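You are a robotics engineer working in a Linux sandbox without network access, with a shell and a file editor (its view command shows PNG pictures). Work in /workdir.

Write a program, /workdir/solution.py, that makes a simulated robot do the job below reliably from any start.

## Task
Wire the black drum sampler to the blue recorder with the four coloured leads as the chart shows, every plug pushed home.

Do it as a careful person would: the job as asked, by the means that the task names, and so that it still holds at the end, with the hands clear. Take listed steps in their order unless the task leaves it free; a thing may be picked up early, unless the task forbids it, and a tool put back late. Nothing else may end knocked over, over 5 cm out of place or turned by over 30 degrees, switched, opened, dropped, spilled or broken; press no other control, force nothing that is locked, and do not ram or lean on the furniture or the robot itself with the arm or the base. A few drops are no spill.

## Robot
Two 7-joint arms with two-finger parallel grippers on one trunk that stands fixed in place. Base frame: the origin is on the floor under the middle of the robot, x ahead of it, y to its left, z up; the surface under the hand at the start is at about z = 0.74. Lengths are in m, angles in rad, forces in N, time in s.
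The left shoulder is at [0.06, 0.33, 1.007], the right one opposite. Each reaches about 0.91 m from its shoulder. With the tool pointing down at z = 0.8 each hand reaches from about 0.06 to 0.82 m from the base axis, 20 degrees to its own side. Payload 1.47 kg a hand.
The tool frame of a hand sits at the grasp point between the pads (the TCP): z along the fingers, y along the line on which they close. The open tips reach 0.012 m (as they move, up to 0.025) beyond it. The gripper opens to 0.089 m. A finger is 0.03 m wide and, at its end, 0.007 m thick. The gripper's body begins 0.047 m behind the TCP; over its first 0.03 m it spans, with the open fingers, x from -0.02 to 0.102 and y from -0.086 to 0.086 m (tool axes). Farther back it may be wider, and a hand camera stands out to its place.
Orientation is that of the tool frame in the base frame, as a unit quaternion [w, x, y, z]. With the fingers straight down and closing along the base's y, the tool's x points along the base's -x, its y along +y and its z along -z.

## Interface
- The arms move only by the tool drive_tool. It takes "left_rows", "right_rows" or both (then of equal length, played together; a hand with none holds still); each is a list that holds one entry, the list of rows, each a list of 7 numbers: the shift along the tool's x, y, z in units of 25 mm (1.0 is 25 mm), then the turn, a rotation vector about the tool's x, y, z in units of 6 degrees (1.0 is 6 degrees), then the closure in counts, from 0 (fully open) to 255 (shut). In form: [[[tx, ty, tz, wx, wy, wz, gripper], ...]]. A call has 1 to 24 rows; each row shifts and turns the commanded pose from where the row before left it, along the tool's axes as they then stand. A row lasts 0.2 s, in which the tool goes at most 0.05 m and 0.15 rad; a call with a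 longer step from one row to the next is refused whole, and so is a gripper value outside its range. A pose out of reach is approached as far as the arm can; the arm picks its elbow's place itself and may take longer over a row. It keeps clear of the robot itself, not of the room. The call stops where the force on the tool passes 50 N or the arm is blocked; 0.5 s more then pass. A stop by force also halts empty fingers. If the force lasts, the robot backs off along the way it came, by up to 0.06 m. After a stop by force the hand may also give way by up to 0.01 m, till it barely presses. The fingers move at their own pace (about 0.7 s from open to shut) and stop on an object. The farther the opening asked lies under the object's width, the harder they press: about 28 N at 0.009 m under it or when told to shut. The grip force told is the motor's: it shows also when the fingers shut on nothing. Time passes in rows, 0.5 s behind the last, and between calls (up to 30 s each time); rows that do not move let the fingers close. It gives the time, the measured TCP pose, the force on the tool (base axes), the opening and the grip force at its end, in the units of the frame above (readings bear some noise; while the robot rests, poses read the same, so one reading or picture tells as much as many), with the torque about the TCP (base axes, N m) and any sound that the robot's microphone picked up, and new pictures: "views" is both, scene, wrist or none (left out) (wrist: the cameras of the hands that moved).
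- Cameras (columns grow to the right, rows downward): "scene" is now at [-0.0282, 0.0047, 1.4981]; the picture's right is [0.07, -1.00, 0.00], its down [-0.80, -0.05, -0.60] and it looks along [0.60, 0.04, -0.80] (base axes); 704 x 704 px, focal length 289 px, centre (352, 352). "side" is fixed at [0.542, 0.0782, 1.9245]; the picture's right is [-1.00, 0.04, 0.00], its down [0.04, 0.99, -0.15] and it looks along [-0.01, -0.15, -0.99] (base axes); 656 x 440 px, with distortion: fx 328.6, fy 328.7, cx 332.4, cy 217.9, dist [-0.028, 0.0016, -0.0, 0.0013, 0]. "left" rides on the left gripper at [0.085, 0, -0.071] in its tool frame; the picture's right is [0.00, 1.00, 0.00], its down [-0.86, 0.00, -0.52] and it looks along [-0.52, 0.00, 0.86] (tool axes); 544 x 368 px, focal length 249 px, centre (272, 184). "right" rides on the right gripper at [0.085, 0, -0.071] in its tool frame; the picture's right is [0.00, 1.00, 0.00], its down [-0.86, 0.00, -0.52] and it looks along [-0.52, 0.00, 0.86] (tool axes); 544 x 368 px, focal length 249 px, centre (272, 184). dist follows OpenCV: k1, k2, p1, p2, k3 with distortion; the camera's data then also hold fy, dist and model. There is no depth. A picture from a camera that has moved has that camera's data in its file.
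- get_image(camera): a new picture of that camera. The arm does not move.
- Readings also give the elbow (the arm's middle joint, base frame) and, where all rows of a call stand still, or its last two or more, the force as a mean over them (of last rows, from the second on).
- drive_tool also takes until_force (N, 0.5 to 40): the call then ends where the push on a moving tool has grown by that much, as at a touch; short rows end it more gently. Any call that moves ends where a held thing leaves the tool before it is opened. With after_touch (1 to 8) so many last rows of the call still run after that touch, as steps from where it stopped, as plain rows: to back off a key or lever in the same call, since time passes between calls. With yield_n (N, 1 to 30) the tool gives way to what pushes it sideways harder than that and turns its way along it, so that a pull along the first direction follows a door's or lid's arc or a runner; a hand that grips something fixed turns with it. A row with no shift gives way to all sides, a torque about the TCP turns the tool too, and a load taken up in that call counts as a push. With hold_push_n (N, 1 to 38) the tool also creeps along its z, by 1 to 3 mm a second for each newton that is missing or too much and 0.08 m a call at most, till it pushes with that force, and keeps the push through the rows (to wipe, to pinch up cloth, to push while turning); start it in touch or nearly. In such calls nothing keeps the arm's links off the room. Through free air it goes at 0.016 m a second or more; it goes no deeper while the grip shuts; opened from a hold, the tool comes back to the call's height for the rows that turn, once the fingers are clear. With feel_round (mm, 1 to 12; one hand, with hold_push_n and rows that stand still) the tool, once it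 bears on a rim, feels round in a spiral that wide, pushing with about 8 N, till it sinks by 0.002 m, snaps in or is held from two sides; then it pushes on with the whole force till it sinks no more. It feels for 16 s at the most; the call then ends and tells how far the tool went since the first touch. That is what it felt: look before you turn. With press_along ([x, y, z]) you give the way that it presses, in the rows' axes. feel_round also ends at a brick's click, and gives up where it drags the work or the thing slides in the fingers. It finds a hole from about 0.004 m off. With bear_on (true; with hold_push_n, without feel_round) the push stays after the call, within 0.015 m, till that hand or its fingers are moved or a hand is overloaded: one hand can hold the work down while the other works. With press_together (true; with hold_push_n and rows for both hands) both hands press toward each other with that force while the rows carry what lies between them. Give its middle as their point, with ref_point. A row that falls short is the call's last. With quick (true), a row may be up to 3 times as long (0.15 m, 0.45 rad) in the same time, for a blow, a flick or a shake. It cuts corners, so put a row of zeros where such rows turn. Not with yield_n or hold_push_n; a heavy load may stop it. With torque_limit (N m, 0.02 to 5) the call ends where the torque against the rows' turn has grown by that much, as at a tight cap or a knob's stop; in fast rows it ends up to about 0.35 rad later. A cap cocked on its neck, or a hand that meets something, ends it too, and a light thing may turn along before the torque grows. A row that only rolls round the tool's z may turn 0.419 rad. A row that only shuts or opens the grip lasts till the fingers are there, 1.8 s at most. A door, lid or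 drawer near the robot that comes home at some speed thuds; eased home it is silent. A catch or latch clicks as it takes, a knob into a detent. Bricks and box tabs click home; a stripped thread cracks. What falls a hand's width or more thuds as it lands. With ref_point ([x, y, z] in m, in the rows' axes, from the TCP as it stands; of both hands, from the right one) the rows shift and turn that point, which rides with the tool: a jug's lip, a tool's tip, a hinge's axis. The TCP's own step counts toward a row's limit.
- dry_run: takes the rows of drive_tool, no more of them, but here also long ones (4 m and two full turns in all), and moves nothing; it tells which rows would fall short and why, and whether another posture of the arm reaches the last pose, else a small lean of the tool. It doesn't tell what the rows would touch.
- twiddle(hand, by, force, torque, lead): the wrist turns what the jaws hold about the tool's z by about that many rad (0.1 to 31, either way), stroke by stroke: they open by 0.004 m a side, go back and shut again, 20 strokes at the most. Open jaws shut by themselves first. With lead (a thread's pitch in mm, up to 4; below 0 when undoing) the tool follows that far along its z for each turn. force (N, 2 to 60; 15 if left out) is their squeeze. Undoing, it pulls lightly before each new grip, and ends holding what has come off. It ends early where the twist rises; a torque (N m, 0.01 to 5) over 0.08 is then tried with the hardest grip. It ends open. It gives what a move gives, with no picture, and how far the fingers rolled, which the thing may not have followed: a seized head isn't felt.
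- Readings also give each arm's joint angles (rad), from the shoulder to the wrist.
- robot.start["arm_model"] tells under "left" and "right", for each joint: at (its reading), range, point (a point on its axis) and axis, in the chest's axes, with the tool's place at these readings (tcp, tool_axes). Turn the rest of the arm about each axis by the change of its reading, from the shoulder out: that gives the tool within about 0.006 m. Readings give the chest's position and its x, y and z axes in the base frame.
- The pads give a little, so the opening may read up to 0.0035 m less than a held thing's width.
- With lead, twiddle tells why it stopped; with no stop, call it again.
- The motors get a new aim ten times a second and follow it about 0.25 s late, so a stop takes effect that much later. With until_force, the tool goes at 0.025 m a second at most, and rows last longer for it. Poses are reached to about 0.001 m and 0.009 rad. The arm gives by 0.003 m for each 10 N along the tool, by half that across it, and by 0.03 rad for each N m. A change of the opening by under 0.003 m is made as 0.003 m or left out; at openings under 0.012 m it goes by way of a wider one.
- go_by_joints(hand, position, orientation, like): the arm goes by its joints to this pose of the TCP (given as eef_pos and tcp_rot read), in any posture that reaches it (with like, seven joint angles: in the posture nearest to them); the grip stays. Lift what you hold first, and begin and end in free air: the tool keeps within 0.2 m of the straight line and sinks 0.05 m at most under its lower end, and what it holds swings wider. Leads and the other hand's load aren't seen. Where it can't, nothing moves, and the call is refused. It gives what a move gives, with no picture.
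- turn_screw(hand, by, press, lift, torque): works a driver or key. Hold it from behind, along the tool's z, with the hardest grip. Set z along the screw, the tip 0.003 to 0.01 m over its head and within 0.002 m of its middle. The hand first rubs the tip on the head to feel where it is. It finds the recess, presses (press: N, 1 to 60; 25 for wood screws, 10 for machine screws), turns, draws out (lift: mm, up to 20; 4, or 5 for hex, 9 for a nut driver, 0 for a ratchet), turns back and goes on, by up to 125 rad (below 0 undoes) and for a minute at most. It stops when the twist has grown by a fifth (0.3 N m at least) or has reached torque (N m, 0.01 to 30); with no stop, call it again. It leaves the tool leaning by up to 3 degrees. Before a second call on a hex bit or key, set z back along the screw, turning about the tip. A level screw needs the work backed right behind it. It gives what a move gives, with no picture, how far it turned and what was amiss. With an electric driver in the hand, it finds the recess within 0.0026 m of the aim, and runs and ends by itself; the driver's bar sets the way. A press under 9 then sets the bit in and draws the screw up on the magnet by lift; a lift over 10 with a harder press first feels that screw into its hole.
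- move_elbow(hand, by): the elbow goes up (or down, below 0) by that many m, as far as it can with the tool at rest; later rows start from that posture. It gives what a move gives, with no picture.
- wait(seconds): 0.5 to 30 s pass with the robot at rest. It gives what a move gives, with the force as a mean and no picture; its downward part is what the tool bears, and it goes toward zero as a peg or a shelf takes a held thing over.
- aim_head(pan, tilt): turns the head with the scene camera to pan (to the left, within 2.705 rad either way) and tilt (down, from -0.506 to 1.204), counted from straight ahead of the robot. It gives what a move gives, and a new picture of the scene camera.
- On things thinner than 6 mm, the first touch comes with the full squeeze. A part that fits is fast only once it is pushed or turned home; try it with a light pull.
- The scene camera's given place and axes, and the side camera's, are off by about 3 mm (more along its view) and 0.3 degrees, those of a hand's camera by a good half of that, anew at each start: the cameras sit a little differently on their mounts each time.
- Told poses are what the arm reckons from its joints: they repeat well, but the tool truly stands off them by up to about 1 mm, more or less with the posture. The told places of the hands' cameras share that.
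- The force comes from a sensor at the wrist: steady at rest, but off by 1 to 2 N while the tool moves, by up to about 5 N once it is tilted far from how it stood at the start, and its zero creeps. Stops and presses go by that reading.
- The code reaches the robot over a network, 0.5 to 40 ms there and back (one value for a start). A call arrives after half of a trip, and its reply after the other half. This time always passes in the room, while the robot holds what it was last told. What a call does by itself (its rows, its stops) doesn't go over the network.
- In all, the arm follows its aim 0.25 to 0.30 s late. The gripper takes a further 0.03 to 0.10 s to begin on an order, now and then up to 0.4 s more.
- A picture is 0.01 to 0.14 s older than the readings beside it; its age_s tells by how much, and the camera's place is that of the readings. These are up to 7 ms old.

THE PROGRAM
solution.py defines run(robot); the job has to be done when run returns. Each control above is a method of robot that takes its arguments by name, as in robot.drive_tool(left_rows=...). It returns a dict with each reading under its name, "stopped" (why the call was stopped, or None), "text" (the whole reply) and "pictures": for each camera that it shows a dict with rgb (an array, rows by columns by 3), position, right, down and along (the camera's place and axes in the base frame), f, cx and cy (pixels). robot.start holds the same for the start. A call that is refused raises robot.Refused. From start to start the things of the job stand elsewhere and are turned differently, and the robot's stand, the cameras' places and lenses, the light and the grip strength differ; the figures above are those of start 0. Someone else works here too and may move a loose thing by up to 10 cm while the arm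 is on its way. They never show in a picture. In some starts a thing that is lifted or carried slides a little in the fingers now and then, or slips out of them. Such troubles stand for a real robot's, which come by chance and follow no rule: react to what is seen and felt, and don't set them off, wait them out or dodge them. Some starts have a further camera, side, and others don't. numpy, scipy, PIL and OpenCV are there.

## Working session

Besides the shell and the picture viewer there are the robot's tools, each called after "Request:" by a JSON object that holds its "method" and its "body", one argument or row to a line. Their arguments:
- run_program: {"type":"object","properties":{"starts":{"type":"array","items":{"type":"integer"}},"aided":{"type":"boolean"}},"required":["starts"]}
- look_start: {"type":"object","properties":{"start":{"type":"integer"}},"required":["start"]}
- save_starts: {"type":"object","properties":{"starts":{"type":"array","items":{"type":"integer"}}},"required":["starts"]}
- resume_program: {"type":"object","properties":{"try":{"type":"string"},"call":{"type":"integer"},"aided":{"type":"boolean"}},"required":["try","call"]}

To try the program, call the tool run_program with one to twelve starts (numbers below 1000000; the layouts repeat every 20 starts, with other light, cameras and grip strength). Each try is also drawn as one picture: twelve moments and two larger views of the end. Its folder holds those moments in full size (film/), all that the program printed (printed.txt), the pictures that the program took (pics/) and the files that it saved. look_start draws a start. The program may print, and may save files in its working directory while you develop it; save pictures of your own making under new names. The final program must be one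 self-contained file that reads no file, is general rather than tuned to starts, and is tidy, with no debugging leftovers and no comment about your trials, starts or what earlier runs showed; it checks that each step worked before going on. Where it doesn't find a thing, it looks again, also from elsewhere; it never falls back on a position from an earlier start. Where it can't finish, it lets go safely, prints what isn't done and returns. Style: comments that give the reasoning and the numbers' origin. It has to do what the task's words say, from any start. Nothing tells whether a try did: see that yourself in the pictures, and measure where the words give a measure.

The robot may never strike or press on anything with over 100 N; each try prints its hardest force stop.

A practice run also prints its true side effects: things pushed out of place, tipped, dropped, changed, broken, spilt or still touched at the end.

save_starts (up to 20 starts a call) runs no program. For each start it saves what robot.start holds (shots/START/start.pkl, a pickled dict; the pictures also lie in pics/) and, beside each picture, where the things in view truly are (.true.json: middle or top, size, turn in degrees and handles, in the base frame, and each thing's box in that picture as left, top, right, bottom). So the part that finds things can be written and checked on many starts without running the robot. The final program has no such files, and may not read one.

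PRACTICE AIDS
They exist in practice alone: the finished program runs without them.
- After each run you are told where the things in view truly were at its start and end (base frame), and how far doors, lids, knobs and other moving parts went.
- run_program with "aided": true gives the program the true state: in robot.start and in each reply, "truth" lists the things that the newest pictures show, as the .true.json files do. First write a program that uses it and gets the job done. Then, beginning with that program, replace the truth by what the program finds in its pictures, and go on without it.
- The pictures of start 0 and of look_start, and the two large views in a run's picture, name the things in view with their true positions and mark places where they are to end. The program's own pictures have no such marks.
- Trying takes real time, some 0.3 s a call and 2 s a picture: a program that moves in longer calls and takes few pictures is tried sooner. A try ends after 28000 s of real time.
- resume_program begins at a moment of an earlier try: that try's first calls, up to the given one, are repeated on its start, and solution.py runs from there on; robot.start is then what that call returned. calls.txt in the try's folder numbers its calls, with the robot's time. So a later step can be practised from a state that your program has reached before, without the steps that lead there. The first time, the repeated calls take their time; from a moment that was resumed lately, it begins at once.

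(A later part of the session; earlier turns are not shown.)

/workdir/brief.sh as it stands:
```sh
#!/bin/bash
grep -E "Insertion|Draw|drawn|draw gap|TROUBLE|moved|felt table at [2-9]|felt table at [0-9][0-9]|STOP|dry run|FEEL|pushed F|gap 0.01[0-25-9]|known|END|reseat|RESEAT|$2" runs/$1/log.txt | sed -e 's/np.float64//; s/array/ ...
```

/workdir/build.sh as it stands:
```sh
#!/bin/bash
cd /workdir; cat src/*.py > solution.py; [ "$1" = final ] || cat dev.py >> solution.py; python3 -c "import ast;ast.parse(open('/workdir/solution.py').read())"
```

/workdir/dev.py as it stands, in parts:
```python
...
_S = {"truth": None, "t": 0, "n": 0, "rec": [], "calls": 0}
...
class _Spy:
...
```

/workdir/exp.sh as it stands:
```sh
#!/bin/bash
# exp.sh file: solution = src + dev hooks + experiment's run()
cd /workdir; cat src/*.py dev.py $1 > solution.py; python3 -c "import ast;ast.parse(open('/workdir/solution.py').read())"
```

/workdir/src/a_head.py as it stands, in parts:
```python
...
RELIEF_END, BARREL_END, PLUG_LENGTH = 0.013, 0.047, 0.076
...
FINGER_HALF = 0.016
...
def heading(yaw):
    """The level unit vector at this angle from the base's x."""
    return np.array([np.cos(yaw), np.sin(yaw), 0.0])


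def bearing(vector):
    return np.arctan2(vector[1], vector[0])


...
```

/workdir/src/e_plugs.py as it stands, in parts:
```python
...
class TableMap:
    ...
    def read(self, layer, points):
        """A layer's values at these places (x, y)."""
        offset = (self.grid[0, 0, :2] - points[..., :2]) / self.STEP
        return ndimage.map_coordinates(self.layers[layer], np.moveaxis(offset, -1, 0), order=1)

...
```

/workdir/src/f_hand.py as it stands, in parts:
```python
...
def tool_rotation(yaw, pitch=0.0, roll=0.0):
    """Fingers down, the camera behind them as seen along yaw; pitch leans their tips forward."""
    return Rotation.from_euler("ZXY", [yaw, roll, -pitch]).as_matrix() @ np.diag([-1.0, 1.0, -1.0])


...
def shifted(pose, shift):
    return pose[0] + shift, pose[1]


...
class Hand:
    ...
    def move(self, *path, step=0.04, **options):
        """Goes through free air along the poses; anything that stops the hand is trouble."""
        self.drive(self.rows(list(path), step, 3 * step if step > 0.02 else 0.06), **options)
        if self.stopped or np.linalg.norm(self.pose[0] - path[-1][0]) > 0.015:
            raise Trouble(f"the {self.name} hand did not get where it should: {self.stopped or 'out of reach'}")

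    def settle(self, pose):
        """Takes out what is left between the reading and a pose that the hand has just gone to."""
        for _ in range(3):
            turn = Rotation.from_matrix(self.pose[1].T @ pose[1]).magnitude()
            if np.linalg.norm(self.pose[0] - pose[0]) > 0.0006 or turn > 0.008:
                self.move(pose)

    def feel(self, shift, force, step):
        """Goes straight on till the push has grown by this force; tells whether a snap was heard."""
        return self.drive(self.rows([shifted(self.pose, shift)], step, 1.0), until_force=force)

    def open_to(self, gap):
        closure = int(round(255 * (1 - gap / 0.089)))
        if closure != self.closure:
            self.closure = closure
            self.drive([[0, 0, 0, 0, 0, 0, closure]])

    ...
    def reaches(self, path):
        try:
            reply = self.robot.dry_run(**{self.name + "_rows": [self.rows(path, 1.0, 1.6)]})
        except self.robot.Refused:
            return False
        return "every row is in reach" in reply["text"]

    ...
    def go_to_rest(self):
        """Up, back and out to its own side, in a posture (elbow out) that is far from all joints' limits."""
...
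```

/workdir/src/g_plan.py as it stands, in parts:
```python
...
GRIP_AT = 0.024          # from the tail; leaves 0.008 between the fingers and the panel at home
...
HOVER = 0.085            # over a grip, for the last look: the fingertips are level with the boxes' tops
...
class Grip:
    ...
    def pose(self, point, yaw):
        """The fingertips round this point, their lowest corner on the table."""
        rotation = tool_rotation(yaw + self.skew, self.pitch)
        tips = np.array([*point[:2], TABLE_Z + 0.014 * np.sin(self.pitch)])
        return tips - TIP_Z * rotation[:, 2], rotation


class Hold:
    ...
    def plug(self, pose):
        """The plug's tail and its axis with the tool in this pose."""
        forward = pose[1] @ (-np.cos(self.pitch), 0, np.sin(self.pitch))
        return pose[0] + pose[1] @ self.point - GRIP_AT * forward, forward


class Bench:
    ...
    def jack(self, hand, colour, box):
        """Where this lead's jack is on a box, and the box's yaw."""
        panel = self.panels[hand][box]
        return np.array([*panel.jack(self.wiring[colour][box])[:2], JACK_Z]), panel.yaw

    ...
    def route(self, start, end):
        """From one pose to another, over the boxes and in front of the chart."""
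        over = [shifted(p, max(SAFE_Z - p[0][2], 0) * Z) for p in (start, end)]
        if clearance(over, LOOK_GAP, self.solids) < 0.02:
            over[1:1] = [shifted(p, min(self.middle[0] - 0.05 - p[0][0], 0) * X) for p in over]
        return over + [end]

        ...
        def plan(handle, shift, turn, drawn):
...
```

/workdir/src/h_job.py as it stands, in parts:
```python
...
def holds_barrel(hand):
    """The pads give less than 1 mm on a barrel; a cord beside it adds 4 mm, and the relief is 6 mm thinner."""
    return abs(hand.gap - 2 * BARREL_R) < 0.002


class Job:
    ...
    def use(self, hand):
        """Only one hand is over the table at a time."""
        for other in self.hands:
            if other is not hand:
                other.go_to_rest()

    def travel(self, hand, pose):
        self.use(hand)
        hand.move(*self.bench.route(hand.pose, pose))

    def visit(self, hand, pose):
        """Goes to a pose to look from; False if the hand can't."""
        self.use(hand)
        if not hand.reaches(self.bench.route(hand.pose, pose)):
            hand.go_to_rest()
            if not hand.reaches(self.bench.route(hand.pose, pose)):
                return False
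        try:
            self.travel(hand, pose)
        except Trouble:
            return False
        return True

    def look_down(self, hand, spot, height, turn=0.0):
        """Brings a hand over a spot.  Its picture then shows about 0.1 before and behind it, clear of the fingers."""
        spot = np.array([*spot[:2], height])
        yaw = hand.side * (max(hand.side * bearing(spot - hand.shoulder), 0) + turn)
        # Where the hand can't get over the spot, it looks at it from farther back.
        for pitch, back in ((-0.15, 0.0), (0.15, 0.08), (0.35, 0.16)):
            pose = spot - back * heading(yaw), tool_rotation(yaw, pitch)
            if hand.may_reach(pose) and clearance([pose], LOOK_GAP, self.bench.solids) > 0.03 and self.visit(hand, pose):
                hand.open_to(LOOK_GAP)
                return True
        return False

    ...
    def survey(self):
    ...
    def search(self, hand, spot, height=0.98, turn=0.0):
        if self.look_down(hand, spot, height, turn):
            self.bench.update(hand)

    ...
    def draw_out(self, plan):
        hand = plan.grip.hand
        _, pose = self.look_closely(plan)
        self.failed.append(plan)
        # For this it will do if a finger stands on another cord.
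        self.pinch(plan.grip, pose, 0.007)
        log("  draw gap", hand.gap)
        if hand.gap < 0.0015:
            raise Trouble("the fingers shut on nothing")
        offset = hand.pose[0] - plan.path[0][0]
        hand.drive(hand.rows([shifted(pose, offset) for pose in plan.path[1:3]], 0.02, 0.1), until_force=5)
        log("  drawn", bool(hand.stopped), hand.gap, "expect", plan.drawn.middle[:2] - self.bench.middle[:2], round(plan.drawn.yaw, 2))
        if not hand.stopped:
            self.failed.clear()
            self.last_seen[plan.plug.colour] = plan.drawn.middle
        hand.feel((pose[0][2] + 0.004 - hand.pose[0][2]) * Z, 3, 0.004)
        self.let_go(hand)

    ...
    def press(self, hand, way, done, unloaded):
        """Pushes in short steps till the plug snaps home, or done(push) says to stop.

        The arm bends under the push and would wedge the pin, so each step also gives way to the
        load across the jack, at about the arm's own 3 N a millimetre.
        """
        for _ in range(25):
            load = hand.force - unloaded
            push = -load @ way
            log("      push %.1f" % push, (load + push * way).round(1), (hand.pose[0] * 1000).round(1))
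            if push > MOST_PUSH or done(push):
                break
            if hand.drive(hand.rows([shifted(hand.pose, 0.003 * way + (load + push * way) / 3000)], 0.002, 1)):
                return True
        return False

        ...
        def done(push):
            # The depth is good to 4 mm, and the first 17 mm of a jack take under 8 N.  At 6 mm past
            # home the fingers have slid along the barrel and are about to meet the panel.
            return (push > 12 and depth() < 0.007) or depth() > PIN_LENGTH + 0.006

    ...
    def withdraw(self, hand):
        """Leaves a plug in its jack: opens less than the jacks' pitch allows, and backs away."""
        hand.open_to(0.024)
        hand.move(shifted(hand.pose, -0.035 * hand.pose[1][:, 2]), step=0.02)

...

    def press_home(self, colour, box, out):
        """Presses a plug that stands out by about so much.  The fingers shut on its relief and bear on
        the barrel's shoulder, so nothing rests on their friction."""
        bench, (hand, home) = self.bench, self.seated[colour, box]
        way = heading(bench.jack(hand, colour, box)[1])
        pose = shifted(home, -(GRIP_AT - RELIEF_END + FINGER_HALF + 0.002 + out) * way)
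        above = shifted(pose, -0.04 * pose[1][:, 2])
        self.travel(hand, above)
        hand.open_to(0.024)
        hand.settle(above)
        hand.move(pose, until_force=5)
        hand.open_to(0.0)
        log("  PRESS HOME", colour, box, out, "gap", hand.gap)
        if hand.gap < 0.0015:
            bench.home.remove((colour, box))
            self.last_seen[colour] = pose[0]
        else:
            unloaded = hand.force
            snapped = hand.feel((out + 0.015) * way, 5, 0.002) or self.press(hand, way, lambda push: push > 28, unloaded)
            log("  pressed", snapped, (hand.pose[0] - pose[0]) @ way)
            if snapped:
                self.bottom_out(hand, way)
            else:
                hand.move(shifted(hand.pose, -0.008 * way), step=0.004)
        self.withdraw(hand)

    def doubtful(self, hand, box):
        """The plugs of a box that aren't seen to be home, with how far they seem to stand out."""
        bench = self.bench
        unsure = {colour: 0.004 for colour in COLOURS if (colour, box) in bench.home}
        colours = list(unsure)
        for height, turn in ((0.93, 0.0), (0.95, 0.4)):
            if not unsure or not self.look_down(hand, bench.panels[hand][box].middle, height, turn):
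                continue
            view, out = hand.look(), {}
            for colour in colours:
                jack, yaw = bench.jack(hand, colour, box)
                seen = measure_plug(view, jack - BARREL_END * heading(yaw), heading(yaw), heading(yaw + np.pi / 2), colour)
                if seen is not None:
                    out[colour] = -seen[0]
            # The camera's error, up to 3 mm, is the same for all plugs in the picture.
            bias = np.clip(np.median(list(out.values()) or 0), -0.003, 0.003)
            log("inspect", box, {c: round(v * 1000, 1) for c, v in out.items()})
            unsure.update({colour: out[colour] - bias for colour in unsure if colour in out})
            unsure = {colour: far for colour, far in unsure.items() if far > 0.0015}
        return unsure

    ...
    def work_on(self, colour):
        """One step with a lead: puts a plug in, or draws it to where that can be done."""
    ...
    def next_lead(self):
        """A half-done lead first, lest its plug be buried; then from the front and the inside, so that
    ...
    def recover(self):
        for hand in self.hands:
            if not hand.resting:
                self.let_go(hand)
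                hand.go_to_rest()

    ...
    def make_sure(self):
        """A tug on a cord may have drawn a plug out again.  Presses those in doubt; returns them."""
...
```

```bash
cd /workdir && cat > tmp/e20.py <<'E'

def run(robot):
    robot=_Spy(robot); J=Job(robot); B=J.bench
    J.survey()
    for h in J.hands: h.go_to_rest()
    global log
    keep=log
    for h in J.hands:
        for x,y in ((0.42,0.25),(0.42,0.45),(0.6,0.25),(0.6,0.45),(0.78,0.2),(0.78,0.4),(0.45,0.0)):
            res=[]
            for pitch in (0,):
              for lo,hi in ((0.2,-1.3),(1.5,3.6)):
                p=np.array([x,h.side*y,0.77]); b=bearing(p-h.shoulder)
                log=lambda *a:None
                for i in range(6):
                    m=(lo+hi)/2; pose=p,tool_rotation(b+h.side*m,pitch)
                    if h.reaches(B.route(h.pose,shifted(pose,HOVER*Z))+[pose]): lo=m
                    else: hi=m
                log=keep
                res.append(round(lo,2))
            log("limit",h.name,x,y,res)
    for hand, x in itertools.product(J.hands, (-0.07, 0.13)):
        J.search(hand, B.middle + (x, hand.side * 0.33, 0))
    J.last_seen = {plug.colour: plug.middle for plug in B.loose}
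    while len(B.home)<4:
        try: J.work_on(J.next_lead())
        except (Moved,Trouble) as t: log("T",t); J.recover()
    log(J.make_sure())
    def boxes():
        robot.get_image(camera="scene")
        log([(t["name"],np.round(t["centre"],4).tolist(),t["yaw"]) for t in _S["truth"] if "sampler" in t["name"] or "recorder" in t["name"] or ("plug" in t["name"] and t["centre"][2]>0.77)])
    boxes()
    keys=sorted(J.seated)
    J.press_home(*keys[0],0.002); boxes()
    for key,out in ((keys[1],0.006),(keys[2],0.014)):
        h,home=J.seated[key]
        J.travel(h,shifted(home,-0.04*home[1][:,2])); h.open_to(0.024); h.move(home,until_force=5); h.open_to(0)
        f0=h.force
        for i in range(12):
            h.move(shifted(h.pose,-0.002*X),step=0.002); log("pull",(h.pose[0]-home[0])*1000,h.force-f0)
            if home[0][0]-h.pose[0][0]>out and (h.force-f0)[0]<6: break
        J.withdraw(h); h.go_to_rest()
    boxes()
    log(J.make_sure()); boxes()
    log(J.make_sure())
    for h in J.hands: h.go_to_rest()
E
./exp.sh tmp/e20.py
```

```text
(no output)
```

Request:
{"method": "run_program", "body": {
  "starts": [9],
  "aided": true
}}

```text
start 9: the program ran to its end; ended at 478 s after 492 calls; force stops 0; side effects: none; picture: runs/016_start9/film.png
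truly, at the start (base frame, m): red lead middle [0.58, 0.457, 0.743]; red plug middle [0.722, 0.496, 0.747], turned -85.0 degrees; red plug middle [0.727, 0.44, 0.747], turned -85.0 degrees; yellow lead middle [0.379, -0.12, 0.742]; yellow plug middle [0.52, -0.081, 0.747], turned -85.0 degrees; yellow plug middle [0.525, -0.136, 0.747], turned -85.0 degrees; green lead middle [0.449, 0.375, 0.743]; green plug middle [0.591, 0.338, 0.747], turned -115.0 degrees; green plug middle [0.568, 0.288, 0.747], turned -115.0 degrees; white lead middle [0.453, -0.396, 0.743]; white plug middle [0.586, -0.333, 0.747], turned -75.0 degrees; white plug middle [0.6, -0.387, 0.747], turned -75.0 degrees; wiring chart middle [0.823, 0.193, 0.873], turned -91.0 degrees
truly, at the end (base frame, m): red lead middle [0.58, 0.457, 0.743]; red plug middle [0.722, 0.496, 0.747], turned -85.0 degrees; red plug middle [0.727, 0.44, 0.747], turned -85.0 degrees; yellow lead middle [0.466, 0.093, 0.761]; yellow plug middle [0.583, 0.005, 0.785], turned -90.0 degrees; yellow plug middle [0.583, 0.175, 0.785], turned -90.0 degrees; green lead middle [0.476, 0.009, 0.772]; green plug middle [0.583, -0.115, 0.785], turned -90.0 degrees; green plug middle [0.583, 0.135, 0.785], turned -90.0 degrees; white lead middle [0.453, -0.396, 0.743]; white plug middle [0.586, -0.333, 0.747], turned -75.0 degrees; white plug middle [0.6, -0.387, 0.747], turned -75.0 degrees; black pickup middle [0.466, -0.61, 0.755], turned -90.0 degrees; gold pickup middle [0.466, -0.7, 0.755], turned -90.0 degrees; pickup ring middle [0.576, -0.61, 0.744], turned -90.0 degrees; pickup ring middle [0.576, -0.7, 0.744], turned -90.0 degrees
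```

```bash
cd /workdir && grep -E "limit" runs/016_start9/log.txt | cut -c8-; sed -n '/inspect/,$p' runs/016_start9/log.txt | sed 's/np.float64//g' | cut -c1-400; grep -E "Insertion|Draw|HOOK" runs/016_start9/log.txt
```

```text
#36 limit left 0.42 0.25 [-0.88, 3.57]
#48 limit left 0.42 0.45 [-0.85, 3.5]
#60 limit left 0.6 0.25 [-0.67, 3.57]
#72 limit left 0.6 0.45 [-0.67, 3.57]
#84 limit left 0.78 0.2 [0.2, 1.5]
#96 limit left 0.78 0.4 [0.2, 1.5]
#108 limit left 0.45 0.0 [-0.71, 3.57]
#120 limit right 0.42 0.25 [-0.85, 3.57]
#132 limit right 0.42 0.45 [-0.85, 3.5]
#144 limit right 0.6 0.25 [-0.67, 3.57]
#156 limit right 0.6 0.45 [-0.67, 3.57]
#168 limit right 0.78 0.2 [0.2, 1.5]
#180 limit right 0.78 0.4 [0.2, 1.5]
#192 limit right 0.45 0.0 [-0.71, 3.57]
 288.0 #351 inspect sampler {'yellow': (-2.7), 'green': (-2.3)}
 297.8 #357 inspect recorder {'yellow': (1.5), 'green': (2.5)}
 297.8 #357 []
 297.8 #358 [('yellow plug', [0.583, 0.005, 0.785], -90.0), ('yellow plug', [0.583, 0.175, 0.785], -89.0), ('green plug', [0.583, -0.115, 0.785], -90.0), ('green plug', [0.583, 0.135, 0.785], -90.0)]
 312.8 #365   PRESS HOME green recorder 0.002 gap 0.0072
 313.9 #366       push 0.3 [ 0.   0.2 -0.1] [ 534.8 -115.4  803.3]
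 314.9 #367       push 6.2 [0.  3.2 1. ] [ 534.8 -115.5  803.5]
 315.9 #368       push 9.9 [0.  3.  0.6] [ 534.9 -115.5  803.5]
 316.9 #369       push 14.3 [0.  3.6 1.3] [ 535.  -115.5  803.5]
 317.9 #370       push 19.0 [0.  4.4 2. ] [ 535.1 -115.5  803.4]
 318.8 #371       push 22.0 [0.  2.5 0.9] [ 535.3 -115.3  803.5]
 319.8 #372       push 25.5 [0.  2.8 0.7] [ 535.4 -115.3  803.5]
 320.8 #373       push 31.1 [0.  5.7 2.5] [ 535.8 -115.4  803.6]
 320.8 #373   pressed False 0.0009000394039530436
 324.3 #377 [('yellow plug', [0.583, 0.005, 0.785], -90.0), ('yellow plug', [0.583, 0.175, 0.785], -89.0), ('green plug', [0.583, -0.115, 0.785], -90.0), ('green plug', [0.583, 0.135, 0.785], -90.0)]
 331.3 #381 pull [ 0.5    0.576 -0.4  ] [ 2.6 -0.8 -0.1]
 332.2 #382 pull [ 0.4    0.676 -0.4  ] [ 7.5 -2.   0. ]
 333.2 #383 pull [ 0.3    0.776 -0.5  ] [12.3 -3.6  0. ]
 334.2 #384 pull [-0.9    0.876 -0.4  ] [14.1 -3.8  0.2]
 335.2 #385 pull [-3.4    0.876 -0.6  ] [12.9 -2.5  0.1]
 336.2 #386 pull [-5.     0.776 -0.5  ] [13.1 -2.6  0.2]
 337.1 #387 pull [-7.6    0.676 -0.4  ] [13.  -2.6  0.3]
 338.1 #388 pull [-9.3    0.876 -0.7  ] [12.4 -2.2  0.2]
 339.1 #389 pull [-15.6     0.976  -0.2  ] [ 3.7 -0.5  0.1]
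 355.8 #398 pull [-0.599  0.066  0.1  ] [4.6 1.9 0. ]
 356.7 #399 pull [-0.599 -0.034  0.   ] [8.9 3.9 0. ]
 357.7 #400 pull [-0.899 -0.134  0.   ] [12.8  5.4 -0.1]
 358.7 #401 pull [-1.999 -0.434 -0.1  ] [13.2  5.6 -0.2]
 359.7 #402 pull [-3.999 -0.434 -0.2  ] [13.5  5.4 -0.1]
 360.6 #403 pull [-5.599 -0.234 -0.2  ] [13.8  5.6 -0.1]
 361.6 #404 pull [-8.299 -0.534 -0.2  ] [13.6  5.4  0.3]
 362.6 #405 pull [-13.799  -0.434  -0.2  ] [3.2 0.4 0.5]
 363.6 #406 pull [-16.699  -0.334   0.   ] [3.3 1.9 0.6]
 370.9 #411 [('yellow plug', [0.567, 0.005, 0.784], -90.0), ('yellow plug', [0.583, 0.175, 0.785], -89.0), ('green plug', [0.583, -0.115, 0.785], -90.0), ('green plug', [0.567, 0.135, 0.785], -89.0)]
 375.5 #415 inspect sampler {'yellow': (-2.4), 'green': (13.5)}
 377.4 #418 inspect sampler {'yellow': (-2.9), 'green': (13.2)}
 386.8 #424 inspect recorder {'green': (2.2)}
 388.6 #427 inspect recorder {'green': (2.3)}
 402.9 #434   PRESS HOME green sampler 0.010184755717110222 gap 0.0137
 404.0 #435       push -2.9 [-0.   0.9  0.4] [528.5 134.5 804.2]
 404.9 #436       push 3.2 [-0.   1.4  0.9] [528.6 134.8 804.2]
 405.9 #437       push 4.5 [-0.   0.8  0.4] [530.9 134.7 804.3]
 406.9 #438       push 8.0 [-0.   1.6  1. ] [531.8 134.7 804.2]
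 407.9 #439       push 13.6 [-0.   2.   3.2] [532.2 134.8 804.1]
 408.9 #440       push 16.1 [-0.   2.2  2.4] [533.  135.  804.2]
 409.8 #441       push 19.5 [-0.   1.8  1.4] [534.1 135.4 804.5]
 410.8 #442       push 13.3 [-0.   0.1 -1. ] [540.2 135.9 805.1]
 411.8 #443       push 13.6 [-0.   0.  -0.7] [542.8 135.9 805.2]
 412.8 #444       push 18.8 [-0.   1.7  2.5] [544.3 135.7 804.8]
 413.8 #445       push 21.4 [-0.   0.8  1.9] [544.4 135.7 804.8]
 414.7 #446       push 23.6 [-0.   0.5  0.4] [546.3 135.5 804.4]
 415.7 #447       push 27.2 [-0.   1.   0.5] [547.3 135.5 804.9]
 416.7 #448       push 23.4 [ 0.  -0.3 -0.5] [552.1 135.5 805. ]
 417.7 #449       push 25.2 [ 0.  -0.1  0.6] [554.4 135.3 804.6]
 418.6 #450       push 27.2 [-0.  0.  0.] [557.  135.3 804.7]
 419.6 #451       push 28.3 [-0.   0.6  0.6] [558.9 135.5 804.5]
 419.6 #451   pressed False 0.03148529529831412
 437.2 #461   PRESS HOME yellow recorder 0.004 gap 0.014
 438.3 #462       push -1.8 [-0.   0.8 -0.1] [538.8   4.  803. ]
 439.3 #463       push 3.7 [ 0.  -1.8  1.3] [538.9   4.1 803. ]
 440.2 #464       push 5.6 [ 0.  -1.5  1.8] [540.5   4.2 803.3]
 441.2 #465       push 8.8 [ 0.  -1.8  1.4] [541.5   4.3 803.4]
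 442.2 #466       push 11.0 [ 0.  -1.3  1.5] [543.5   4.3 803.6]
 443.2 #467       push 12.3 [ 0.  -2.   1.8] [545.5   4.4 803.8]
 444.2 #468       push 11.6 [-0.   0.5 -0.3] [548.    4.2 803.9]
 445.1 #469       push 11.9 [-0.   0.3  0. ] [550.7   4.4 803.9]
 446.1 #470       push 10.9 [-0.   0.4  0.2] [554.    4.5 803.9]
 447.1 #471       push 18.2 [ 0.  -3.7  2.7] [554.5   4.8 804. ]
 448.1 #472       push 22.0 [ 0.  -2.4  1.6] [554.6   4.6 804.1]
 449.1 #473       push 26.9 [ 0.  -3.1  2.8] [554.9   4.6 804.2]
 450.0 #474       push 28.0 [ 0.  -1.5  1.3] [556.1   4.6 804.4]
 450.0 #474   pressed False 0.017801696237808584
 453.6 #477 [('green', 'sampler', (0.010184755717110222)), ('yellow', 'recorder', 0.004)]
 453.6 #478 [('yellow plug', [0.583, 0.005, 0.785], -90.0), ('yellow plug', [0.583, 0.175, 0.785], -90.0), ('green plug', [0.583, -0.115, 0.785], -90.0), ('green plug', [0.583, 0.135, 0.785], -90.0)]
 463.2 #484 inspect sampler {'yellow': (-2.8), 'green': (-2.3)}
 472.9 #490 inspect recorder {'yellow': (1.3), 'green': (2.4)}
 472.9 #490 []
  55.8 #209 yellow recorder Insertion 0.045 right at [-0.076 -0.135] 0.11 skew 0 pitch 0 along 0.024 0.0
 105.8 #246 yellow sampler Insertion 0.045 right at [-0.069 -0.185] -0.25 skew 0 pitch 0 along 0.024 0.25
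 163.8 #279 green sampler Insertion 0.045 left at [-0.028  0.24 ] -0.44 skew 0 pitch 0 along 0.024 0.0
 219.2 #316 green recorder Insertion 0.045 left at [-0.01   0.286] 0.32 skew 0 pitch 0 along 0.024 0.0
```

```bash
cd /workdir && cat > sub.py <<'E'
def sub(f, a, b):
    s=open(f).read(); assert s.count(a)==1, (f, a, s.count(a)); open(f,'w').write(s.replace(a,b))
def between(f, a, b, new):
    s=open(f).read(); assert s.count(a)==1, (f,a,s.count(a)); i=s.index(a); j=s.index(b,i) if b else len(s); open(f,'w').write(s[:i]+new+s[j:])
E
python3 - <<'E'
from sub import *
f='src/h_job.py'
between(f,'    def visit(self, hand, pose):','    def look_down(','''    def can_go(self, hand, *path):
        """Whether a hand reaches these poses; if not from its present posture, then from its rest."""
        self.use(hand)
        while not hand.reaches(self.bench.route(hand.pose, path[0]) + list(path[1:])):
            if hand.resting:
                return False
            hand.go_to_rest()
        return True

    def visit(self, hand, pose):
        """Goes to a pose to look from; False if the hand can't."""
        if not self.can_go(hand, pose):
            return False
        try:
            self.travel(hand, pose)
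        except Trouble:
            return False
        return True

''')
sub(f,'''                hand = plan.grip.hand
                self.use(hand)
                if hand.reaches(bench.route(hand.pose, shifted(plan.path[0], HOVER * Z)) + plan.path):
''','''                hand = plan.grip.hand
                if self.can_go(plan.grip.hand, shifted(plan.path[0], HOVER * Z), *plan.path):
''')
between(f,'    def press_home(','    def doubtful(','''    def press_home(self, colour, box, out):
        """Presses a plug that stands out by about so much.  The fingers shut on its relief and bear on
        the barrel's shoulder, so nothing rests on their friction."""
        bench, (hand, home) = self.bench, self.seated[colour, box]
        way = heading(bench.jack(hand, colour, box)[1])
        behind = GRIP_AT - RELIEF_END + FINGER_HALF
        pose = shifted(home, -(behind + out + 0.003) * way)
        above = shifted(pose, -0.04 * pose[1][:, 2])
        self.travel(hand, above)
        hand.open_to(0.024)
        hand.settle(above)
        hand.move(pose, until_force=5)
        hand.open_to(0.0)
        for _ in range(2):
            if holds_barrel(hand):
                hand.open_to(0.024)
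                hand.move(shifted(hand.pose, -0.012 * way), step=0.005)
                hand.open_to(0.0)
        log("  PRESS HOME", colour, box, out, "gap", hand.gap)
        if hand.gap < 0.0015:
            bench.home.remove((colour, box))
            self.last_seen[colour] = pose[0]
        else:
            # The fingers' place at home is known to 4 mm; farther on they would be riding up the barrel.
            unloaded, limit = hand.force, home[0] - (behind - 0.006) * way
            hand.feel(((limit - hand.pose[0]) @ way) * way, 5, 0.002)
            self.press(hand, way, lambda _: (hand.pose[0] - limit) @ way > 0, unloaded)
            log("  pressed", (hand.pose[0] - limit) @ way + 0.006)
            hand.move(shifted(hand.pose, -0.01 * way), step=0.004)
        self.withdraw(hand)

''')
sub(f,'''            bias = np.clip(np.median(list(out.values()) or 0), -0.003, 0.003)
''','''            bias = np.clip(np.quantile(list(out.values()) or [0], 0.3, method="lower"), -0.003, 0.003)
''')
sub(f,'''        """Pushes in short steps till the plug snaps home, or done(push) says to stop.
''','''        """Pushes in short steps till the plug snaps home, the push is at its limit or done(push) says to stop.
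''')
E
python3 -c "import numpy; print(numpy.__version__)"; cat >> dev.py <<'E'
import os as _os
log(_os.getcwd())
E
./build.sh
```

```text
2.3.5
```

Request:
{"method": "run_program", "body": {
  "starts": [7,10,5,3,13,18],
  "aided": true
}}

```text
start 7: the program ran to its end; ended at 691 s after 449 calls; force stops 0; side effects: none; picture: runs/017_start7/film.png
truly, at the start (base frame, m): red lead middle [0.585, 0.25, 0.744]; red plug middle [0.703, 0.338, 0.747], turned -64.0 degrees; red plug middle [0.728, 0.288, 0.747], turned -64.0 degrees; yellow lead middle [0.457, -0.369, 0.744]; yellow plug middle [0.597, -0.328, 0.747], turned -85.0 degrees; yellow plug middle [0.604, -0.383, 0.747], turned -85.0 degrees; green lead middle [0.459, 0.21, 0.743]; green plug middle [0.604, 0.185, 0.747], turned -111.0 degrees; green plug middle [0.584, 0.132, 0.747], turned -111.0 degrees; white lead middle [0.591, -0.405, 0.743]; white plug middle [0.738, -0.414, 0.747], turned -105.0 degrees; white plug middle [0.724, -0.468, 0.747], turned -105.0 degrees
truly, at the end (base frame, m): red lead middle [0.481, -0.097, 0.778]; red plug middle [0.583, -0.225, 0.785], turned -90.0 degrees; red plug middle [0.583, 0.065, 0.785], turned -90.0 degrees; yellow lead middle [0.467, -0.063, 0.758]; yellow plug middle [0.583, -0.145, 0.785], turned -90.0 degrees; yellow plug middle [0.583, 0.025, 0.785], turned -90.0 degrees; green lead middle [0.483, -0.138, 0.762]; green plug middle [0.583, -0.265, 0.785], turned -90.0 degrees; green plug middle [0.583, -0.015, 0.785], turned -89.0 degrees; white lead middle [0.455, -0.128, 0.762]; white plug middle [0.583, -0.185, 0.785], turned -90.0 degrees; white plug middle [0.583, -0.055, 0.785], turned -90.0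 degrees; black pickup middle [0.466, -0.76, 0.755], turned -90.0 degrees; pickup ring middle [0.576, -0.76, 0.744], turned -90.0 degrees; gold pickup middle [0.466, -0.85, 0.755], turned -90.0 degrees; pickup ring middle [0.576, -0.85, 0.744], turned -90.0 degrees
green lead: the left hand did not get where it should: stopped in row 2 (left hand): the arm was blocked (hand on something outside); the commanded pose is now the measured one; trying again

start 10: the program ran to its end; ended at 650 s after 402 calls; force stops 0; side effects: none; picture: runs/017_start10/film.png
truly, at the start (base frame, m): red lead middle [0.53, 0.584, 0.737]; red plug middle [0.672, 0.543, 0.747], turned -118.0 degrees; red plug middle [0.645, 0.494, 0.747], turned -119.0 degrees; yellow lead middle [0.486, -0.222, 0.742]; yellow plug middle [0.607, -0.139, 0.747], turned -67.0 degrees; yellow plug middle [0.629, -0.19, 0.747], turned -67.0 degrees; green lead middle [0.62, 0.396, 0.743]; green plug middle [0.764, 0.423, 0.747], turned -90.0 degrees; green plug middle [0.764, 0.367, 0.747], turned -90.0 degrees; white lead middle [0.759, -0.26, 0.743]; white plug middle [0.853, -0.146, 0.747], turned -50.0 degrees; white plug middle [0.888, -0.189, 0.747], turned -50.0 degrees
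truly, at the end (base frame, m): red lead middle [0.603, 0.109, 0.773]; red plug middle [0.683, 0.265, 0.785], turned -90.0 degrees; red plug middle [0.683, -0.025, 0.785], turned -90.0 degrees; yellow lead middle [0.569, 0.139, 0.756]; yellow plug middle [0.683, 0.055, 0.785], turned -90.0 degrees; yellow plug middle [0.683, 0.225, 0.785], turned -89.0 degrees; green lead middle [0.583, 0.06, 0.761]; green plug middle [0.683, -0.064, 0.785], turned -91.0 degrees; green plug middle [0.683, 0.185, 0.785], turned -89.0 degrees; white lead middle [0.556, 0.081, 0.763]; white plug middle [0.683, 0.015, 0.785], turned -90.0 degrees; white plug middle [0.683, 0.145, 0.785], turned -90.0 degrees; black pickup middle [0.566, -0.56, 0.755], turned -90.0 degrees; gold pickup middle [0.566, -0.65, 0.755], turned -90.0 degrees; pickup ring middle [0.676, -0.56, 0.744], turned -90.0 degrees; pickup ring middle [0.676, -0.65, 0.744], turned -90.0 degrees

start 5: the program ran to its end; ended at 837 s after 526 calls; force stops 0; side effects: none; picture: runs/017_start5/film.png
truly, at the start (base frame, m): red lead middle [0.535, 0.355, 0.743]; red plug middle [0.666, 0.422, 0.747], turned -74.0 degrees; red plug middle [0.682, 0.368, 0.747], turned -74.0 degrees; yellow lead middle [0.465, -0.303, 0.744]; yellow plug middle [0.604, -0.242, 0.747], turned -76.0 degrees; yellow plug middle [0.607, -0.299, 0.747], turned -75.0 degrees; green lead middle [0.361, 0.278, 0.743]; green plug middle [0.502, 0.319, 0.747], turned -81.0 degrees; green plug middle [0.508, 0.261, 0.747], turned -86.0 degrees; white lead middle [0.396, -0.378, 0.743]; white plug middle [0.534, -0.36, 0.747], turned -97.0 degrees; white plug middle [0.546, -0.412, 0.747], turned -95.0 degrees
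truly, at the end (base frame, m): red lead middle [0.449, 0.013, 0.782]; red plug middle [0.533, 0.165, 0.785], turned -89.0 degrees; red plug middle [0.533, -0.125, 0.785], turned -90.0 degrees; yellow lead middle [0.418, 0.035, 0.759]; yellow plug middle [0.533, -0.045, 0.785], turned -90.0 degrees; yellow plug middle [0.533, 0.125, 0.785], turned -89.0 degrees; green lead middle [0.444, -0.038, 0.763]; green plug middle [0.532, -0.165, 0.785], turned -91.0 degrees; green plug middle [0.533, 0.085, 0.785], turned -90.0 degrees; white lead middle [0.378, -0.039, 0.756]; white plug middle [0.481, -0.066, 0.748], turned -128.0 degrees; white plug middle [0.533, -0.085, 0.785], turned -90.0 degrees; black pickup middle [0.416, -0.66, 0.755], turned -90.0 degrees; pickup ring middle [0.526, -0.66, 0.744], turned -90.0 degrees; gold pickup middle [0.416, -0.75, 0.755], turned -90.0 degrees; pickup ring middle [0.526, -0.75, 0.744], turned -90.0 degrees
truly, parts that move: second window handle turns from 0 (shut) to 90 (open) degrees: 0 at the start, 0 to 0 on the way, 0 at the end
green lead: the fingers did not get down to the table; trying again
green lead: the fingers shut on nothing; trying again
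white lead: no way was found to take the plug; trying again
white lead: no way was found to take the plug; trying again
white lead: no way was found to take the plug; trying again
white lead: no way was found to take the plug; trying again
white lead: no way was found to take the plug; trying again
white lead: no way was found to take the plug; trying again
white lead: no way was found to take the plug; trying again
white lead: no way was found to take the plug; trying again
white lead: no way was found to take the plug; trying again
white lead: no way was found to take the plug; trying again
white lead: no way was found to take the plug; trying again
white lead: no way was found to take the plug; trying again
white lead: no way was found to take the plug; trying again
white lead: no way was found to take the plug; trying again
Not done: the white lead is not in the sampler.

start 3: the program ran to its end; ended at 569 s after 358 calls; force stops 0; side effects: none; picture: runs/017_start3/film.png
truly, at the start (base frame, m): red lead middle [0.452, 0.474, 0.741]; red plug middle [0.59, 0.421, 0.747], turned -122.0 degrees; red plug middle [0.56, 0.374, 0.747], turned -122.0 degrees; yellow lead middle [0.452, -0.198, 0.743]; yellow plug middle [0.597, -0.225, 0.747], turned -111.0 degrees; yellow plug middle [0.576, -0.277, 0.747], turned -111.0 degrees; green lead middle [0.521, 0.335, 0.743]; green plug middle [0.666, 0.315, 0.747], turned -109.0 degrees; green plug middle [0.648, 0.262, 0.747], turned -109.0 degrees; white lead middle [0.476, -0.388, 0.743]; white plug middle [0.617, -0.346, 0.747], turned -84.0 degrees; white plug middle [0.622, -0.402, 0.747], turned -84.0 degrees; wiring chart middle [0.827, 0.096, 0.873], turned -91.0 degrees
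truly, at the end (base frame, m): red lead middle [0.507, 0.01, 0.769]; red plug middle [0.583, 0.165, 0.785], turned -90.0 degrees; red plug middle [0.583, -0.125, 0.785], turned -90.0 degrees; yellow lead middle [0.533, 0.074, 0.758]; yellow plug middle [0.583, 0.125, 0.785], turned -90.0 degrees; yellow plug middle [0.583, -0.045, 0.785], turned -90.0 degrees; green lead middle [0.49, -0.043, 0.759]; green plug middle [0.583, -0.165, 0.785], turned -90.0 degrees; green plug middle [0.583, 0.085, 0.785], turned -89.0 degrees; white lead middle [0.456, -0.019, 0.765]; white plug middle [0.583, -0.085, 0.785], turned -90.0 degrees; white plug middle [0.583, 0.045, 0.785], turned -90.0 degrees; black pickup middle [0.466, -0.66, 0.755], turned -90.0 degrees; gold pickup middle [0.466, -0.75, 0.755], turned -90.0 degrees; pickup ring middle [0.576, -0.66, 0.744], turned -90.0 degrees; pickup ring middle [0.576, -0.75, 0.744], turned -90.0 degrees

start 13: the program ran to its end; ended at 605 s after 370 calls; force stops 0; side effects: none; picture: runs/017_start13/film.png
truly, at the start (base frame, m): red lead middle [0.528, 0.382, 0.743]; red plug middle [0.672, 0.406, 0.747], turned -89.0 degrees; red plug middle [0.673, 0.351, 0.747], turned -89.0 degrees; yellow lead middle [0.443, -0.279, 0.743]; yellow plug middle [0.589, -0.258, 0.747], turned -93.0 degrees; yellow plug middle [0.586, -0.314, 0.747], turned -93.0 degrees; green lead middle [0.438, 0.303, 0.743]; green plug middle [0.586, 0.299, 0.747], turned -100.0 degrees; green plug middle [0.572, 0.245, 0.747], turned -103.0 degrees; white lead middle [0.584, -0.338, 0.743]; white plug middle [0.732, -0.315, 0.747], turned -116.0 degrees; white plug middle [0.707, -0.365, 0.747], turned -116.0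 degrees; black pickup middle [0.466, -0.66, 0.755], turned -90.0 degrees; gold pickup middle [0.466, -0.75, 0.755], turned -90.0 degrees; pickup ring middle [0.576, -0.66, 0.744], turned -90.0 degrees; pickup ring middle [0.576, -0.75, 0.744], turned -90.0 degrees
truly, at the end (base frame, m): red lead middle [0.484, 0.026, 0.772]; red plug middle [0.583, -0.125, 0.785], turned -90.0 degrees; red plug middle [0.583, 0.165, 0.785], turned -90.0 degrees; yellow lead middle [0.464, 0.038, 0.761]; yellow plug middle [0.583, -0.045, 0.785], turned -90.0 degrees; yellow plug middle [0.583, 0.125, 0.785], turned -90.0 degrees; green lead middle [0.483, -0.042, 0.763]; green plug middle [0.583, -0.165, 0.785], turned -90.0 degrees; green plug middle [0.583, 0.085, 0.785], turned -89.0 degrees; white lead middle [0.457, -0.022, 0.774]; white plug middle [0.583, -0.085, 0.785], turned -90.0 degrees; white plug middle [0.583, 0.045, 0.785], turned -90.0 degrees; black pickup middle [0.466, -0.66, 0.755], turned -90.0 degrees; gold pickup middle [0.466, -0.75, 0.755], turned -90.0 degrees; pickup ring middle [0.576, -0.66, 0.744], turned -90.0 degrees; pickup ring middle [0.576, -0.75, 0.744], turned -90.0 degrees

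start 18: the program ran to its end; ended at 591 s after 343 calls; force stops 0; side effects: none; picture: runs/017_start18/film.png
truly, at the start (base frame, m): red lead middle [0.66, 0.383, 0.743]; red plug middle [0.789, 0.452, 0.747], turned -73.0 degrees; red plug middle [0.806, 0.399, 0.747], turned -73.0 degrees; yellow lead middle [0.591, -0.321, 0.743]; yellow plug middle [0.724, -0.258, 0.747], turned -76.0 degrees; yellow plug middle [0.738, -0.313, 0.747], turned -76.0 degrees; green lead middle [0.446, 0.323, 0.742]; green plug middle [0.592, 0.317, 0.747], turned -104.0 degrees; green plug middle [0.583, 0.268, 0.747], turned -101.0 degrees; white lead middle [0.671, -0.506, 0.743]; white plug middle [0.773, -0.399, 0.747], turned -54.0 degrees; white plug middle [0.805, -0.445, 0.747], turned -54.0 degrees; black pickup middle [0.516, -0.66, 0.755], turned -90.0 degrees; gold pickup middle [0.516, -0.75, 0.755], turned -90.0 degrees
truly, at the end (base frame, m): red lead middle [0.54, 0.025, 0.771]; red plug middle [0.633, -0.125, 0.785], turned -90.0 degrees; red plug middle [0.633, 0.165, 0.785], turned -90.0 degrees; yellow lead middle [0.517, 0.04, 0.758]; yellow plug middle [0.633, -0.045, 0.785], turned -90.0 degrees; yellow plug middle [0.633, 0.125, 0.785], turned -90.0 degrees; green lead middle [0.536, -0.043, 0.763]; green plug middle [0.633, -0.165, 0.785], turned -91.0 degrees; green plug middle [0.633, 0.085, 0.785], turned -89.0 degrees; white lead middle [0.506, -0.017, 0.766]; white plug middle [0.633, -0.085, 0.785], turned -90.0 degrees; white plug middle [0.633, 0.045, 0.785], turned -90.0 degrees; black pickup middle [0.516, -0.66, 0.755], turned -90.0 degrees; gold pickup middle [0.516, -0.75, 0.755], turned -90.0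 degrees; pickup ring middle [0.626, -0.66, 0.744], turned -90.0 degrees; pickup ring middle [0.626, -0.75, 0.744], turned -90.0 degrees
```

```bash
cd /workdir; head -1 runs/017_start5/log.txt; ./brief.sh 017_start5 "inspect|HOOK|PRESS" | uniq -c -f 2 | cut -c5-140; echo; ./brief.sh 017_start7 "inspect|HOOK|PRESS" | cut -c1-140; grep -hE "inspect|HOOK|PRESS|moved" runs/017_start{10,3,13,18}/log.txt | sed 's/np.float64//g'
```

```text
   0.0 #0 /workdir/runs/017_start5
  1   48.1 #38 known [2, 2, 2, 2]
  1   52.8 #41 green sampler Ins left at [-0.042  0.259] 0.06 along 0.024 0.0
  1  110.6 #81 green recorder Draw left at [-0.05   0.322] 0.55 along 0.067 
  1  123.1 #89   draw gap 0.0063
  1  125.7 #90   drawn False 0.006 expect [-0.016  0.343] 0.55
  1  137.1 #98 green recorder Draw left at [-0.016  0.342] 0.6 along 0.067 
  1  151.6 #109   draw gap 0.0063
  1  154.2 #110   drawn False 0.0063 expect [0.017 0.364] 0.6
  1  165.3 #118 green recorder Draw left at [0.023 0.354] 0.77 skew -0.35 pitch 0 along -0.032 
  1  177.1 #126   draw gap 0.0039
  1  179.7 #127   drawn False 0.0039 expect [-0.006  0.327] 0.77
  1  190.6 #135 green recorder Draw left at [0.005 0.311] 0.43 skew -0.35 pitch 0 along -0.032 
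  1  202.6 #143   draw gap 0.0039
  1  205.2 #144   drawn False 0.0039 expect [-0.031  0.293] 0.43
  1  216.2 #152 green recorder Ins 1 left at [-0.026  0.279] 0.32 along 0.024 0.0
  1  224.7 #158   felt table at 3.4 True
  1  224.7 #158 TROUBLE the fingers did not get down to the table
  1  237.9 #166 green recorder Draw left at [-0.026  0.279] 0.32 along -0.064 
  1  246.9 #172   felt table at 3.7 True
  1  248.7 #174   draw gap 0.0
  1  248.7 #174 TROUBLE the fingers shut on nothing
  1  263.9 #183 green recorder Draw left at [-0.029  0.284] 0.53 along 0.067 
  1  277.2 #192   draw gap 0.0063
  1  279.8 #193   drawn False 0.006 expect [0.005 0.304] 0.53
  1  291.2 #201 green recorder Ins left at [0.005 0.305] 0.53 along 0.024 0.0
  1  363.9 #240 yellow recorder Ins right at [ 0.054 -0.246] 0.25 skew 0.4 pitch 0.28 along 0.024 0.0
  1  423.1 #276 yellow sampler Ins right at [ 0.053 -0.3  ] -0.06 along 0.024 0.0
  1  493.2 #313 white recorder Draw right at [-0.028 -0.313] -0.6 along 0.067 
  1  497.2 #316   moved
  1  499.9 #320 white recorder Ins right at [-0.095 -0.245] -0.99 along 0.024 0.0
  7  557.3 #363 TROUBLE no way was found to take the plug
  1  617.0 #396 red sampler Ins left at [0.091 0.405] 0.42 along 0.024 0.0
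  1  680.7 #434 red recorder Ins left at [-0.05   0.236] 0.77 along 0.024 0.0
  7  752.0 #474 TROUBLE no way was found to take the plug
  1  822.8 #519 inspect sampler {'red': (-1.6), 'yellow': np.float64(-1.7), 'green': np.float64(-1.3)}
  1  831.6 #524 inspect recorder {'red': (1.6), 'yellow': np.float64(2.2), 'green': np.float64(3.1), 'white': np.float64(2.1)}
  1  836.9 #526 END

  47.1 #38 known [2, 2, 2, 2]
  47.1 #39 yellow recorder Ins right at [-0.003 -0.227] 0.11 skew 0 pitch 0.28 along 0.024 0.0
 102.5 #76 yellow sampler Draw right at [ 0.001 -0.283] -0.32 along -0.080 
 116.7 #87   draw gap 0.0035
 119.3 #88   drawn False 0.0035 expect [-0.03  -0.258] -0.32
 130.5 #96 yellow sampler Draw right at [-0.037 -0.27 ] -0.54 along -0.032 
 142.8 #104   draw gap 0.0035
 146.6 #105   drawn False 0.0035 expect [-0.097 -0.234] -0.54
 157.9 #113 yellow sampler Ins right at [-0.088 -0.224] -0.46 along 0.024 0.0
 213.7 #144 green sampler Ins left at [-0.016  0.236] -0.37 along 0.024 0.0
 268.4 #181 green recorder Draw left at [0.013 0.297] 0.17 along 0.067 
 280.2 #189   draw gap 0.0059
 282.8 #190   drawn False 0.0059 expect [0.052 0.304] 0.17
 293.6 #198 green recorder Ins left at [0.057 0.298] 0.2 along 0.024 -0.5
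 348.6 #222   FEEL ROUND -0.8
 350.8 #223    > STOP stopped in row 4 (left hand): it sank and bears again, or is held from two sides; the commanded pose is now the measur
 368.1 #241   pushed False 31.4
 371.8 #244    > STOP stopped in row 2 (left hand): the arm was blocked (hand on something outside); the commanded pose is now the measured 
 371.8 #244 TROUBLE the left hand did not get where it should: stopped in row 2 (left hand): the arm was blocked (hand on something outside)
 381.5 #248 white recorder Ins right at [ 0.148 -0.313] -0.26 along 0.024 0.0
 446.7 #287 white sampler Ins right at [-0.016 -0.329] -0.49 along 0.024 0.0
 508.3 #319 red sampler Ins left at [0.129 0.385] 0.51 skew 0 pitch 0.14 along 0.024 0.0
 513.7 #322   moved
 519.6 #332 red sampler Ins left at [-0.072  0.231] 1.07 along 0.024 0.0
 571.5 #371 red recorder Ins left at [-0.159  0.194] 1.25 along 0.024 -0.5
 637.3 #410 inspect sampler {'red': (-0.3), 'yellow': np.float64(-0.3), 'green': np.float64(-0.1), 'white': np.float64(-0.4)}
 647.4 #416 inspect recorder {'red': (-1.3), 'yellow': np.float64(-1.1), 'green': np.float64(3.6), 'white': np.float64(-0.9)}
 649.2 #419 inspect recorder {'red': (-0.9), 'yellow': np.float64(-0.8), 'green': np.float64(3.8), 'white': np.float64(-3.9)}
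 664.7 #427   PRESS HOME green recorder 0.006797789486653328 gap 0.0076
 679.9 #442 inspect sampler {'red': (-0.3), 'yellow': np.float64(-0.2), 'green': np.float64(-0.1), 'white': np.float64(-0.3)}
 687.8 #447 inspect recorder {'red': (-1.4), 'yellow': np.float64(-0.9), 'green': np.float64(-0.9), 'white': np.float64(-1.2)}
 691.5 #449 END
 633.2 #391 inspect sampler {'red': (-0.8), 'yellow': (-0.9), 'green': (-0.4), 'white': (-4.0)}
 635.3 #394 inspect sampler {'red': (-1.0), 'yellow': (-1.0), 'green': (-0.6), 'white': (-0.8)}
 644.6 #400 inspect recorder {'red': (-2.2), 'yellow': (-1.3), 'green': (-1.2), 'white': (-2.0)}
 554.8 #350 inspect sampler {'red': (-2.6), 'yellow': (-3.0), 'green': (-2.6), 'white': (-3.1)}
 564.7 #356 inspect recorder {'red': (-3.0), 'yellow': (-1.9), 'green': (-2.6), 'white': (-2.5)}
 590.1 #359 inspect sampler {'red': (-0.6), 'yellow': (-0.9), 'green': (-0.6), 'white': (-4.1)}
 591.9 #362 inspect sampler {'red': (-0.8), 'yellow': (-1.0), 'green': (-0.8), 'white': (-1.1)}
 601.1 #368 inspect recorder {'red': (-1.4), 'yellow': (-1.3), 'green': (-0.9), 'white': (-1.3)}
 575.0 #332 inspect sampler {'red': (-1.4), 'yellow': (-1.7), 'green': (-1.3), 'white': (-4.5)}
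 576.8 #335 inspect sampler {'red': (-0.7), 'yellow': (-0.9), 'green': (-0.6), 'white': (-0.6)}
 586.6 #341 inspect recorder {'red': (-2.7), 'yellow': (-2.6), 'green': (-2.2), 'white': (-2.7)}
```

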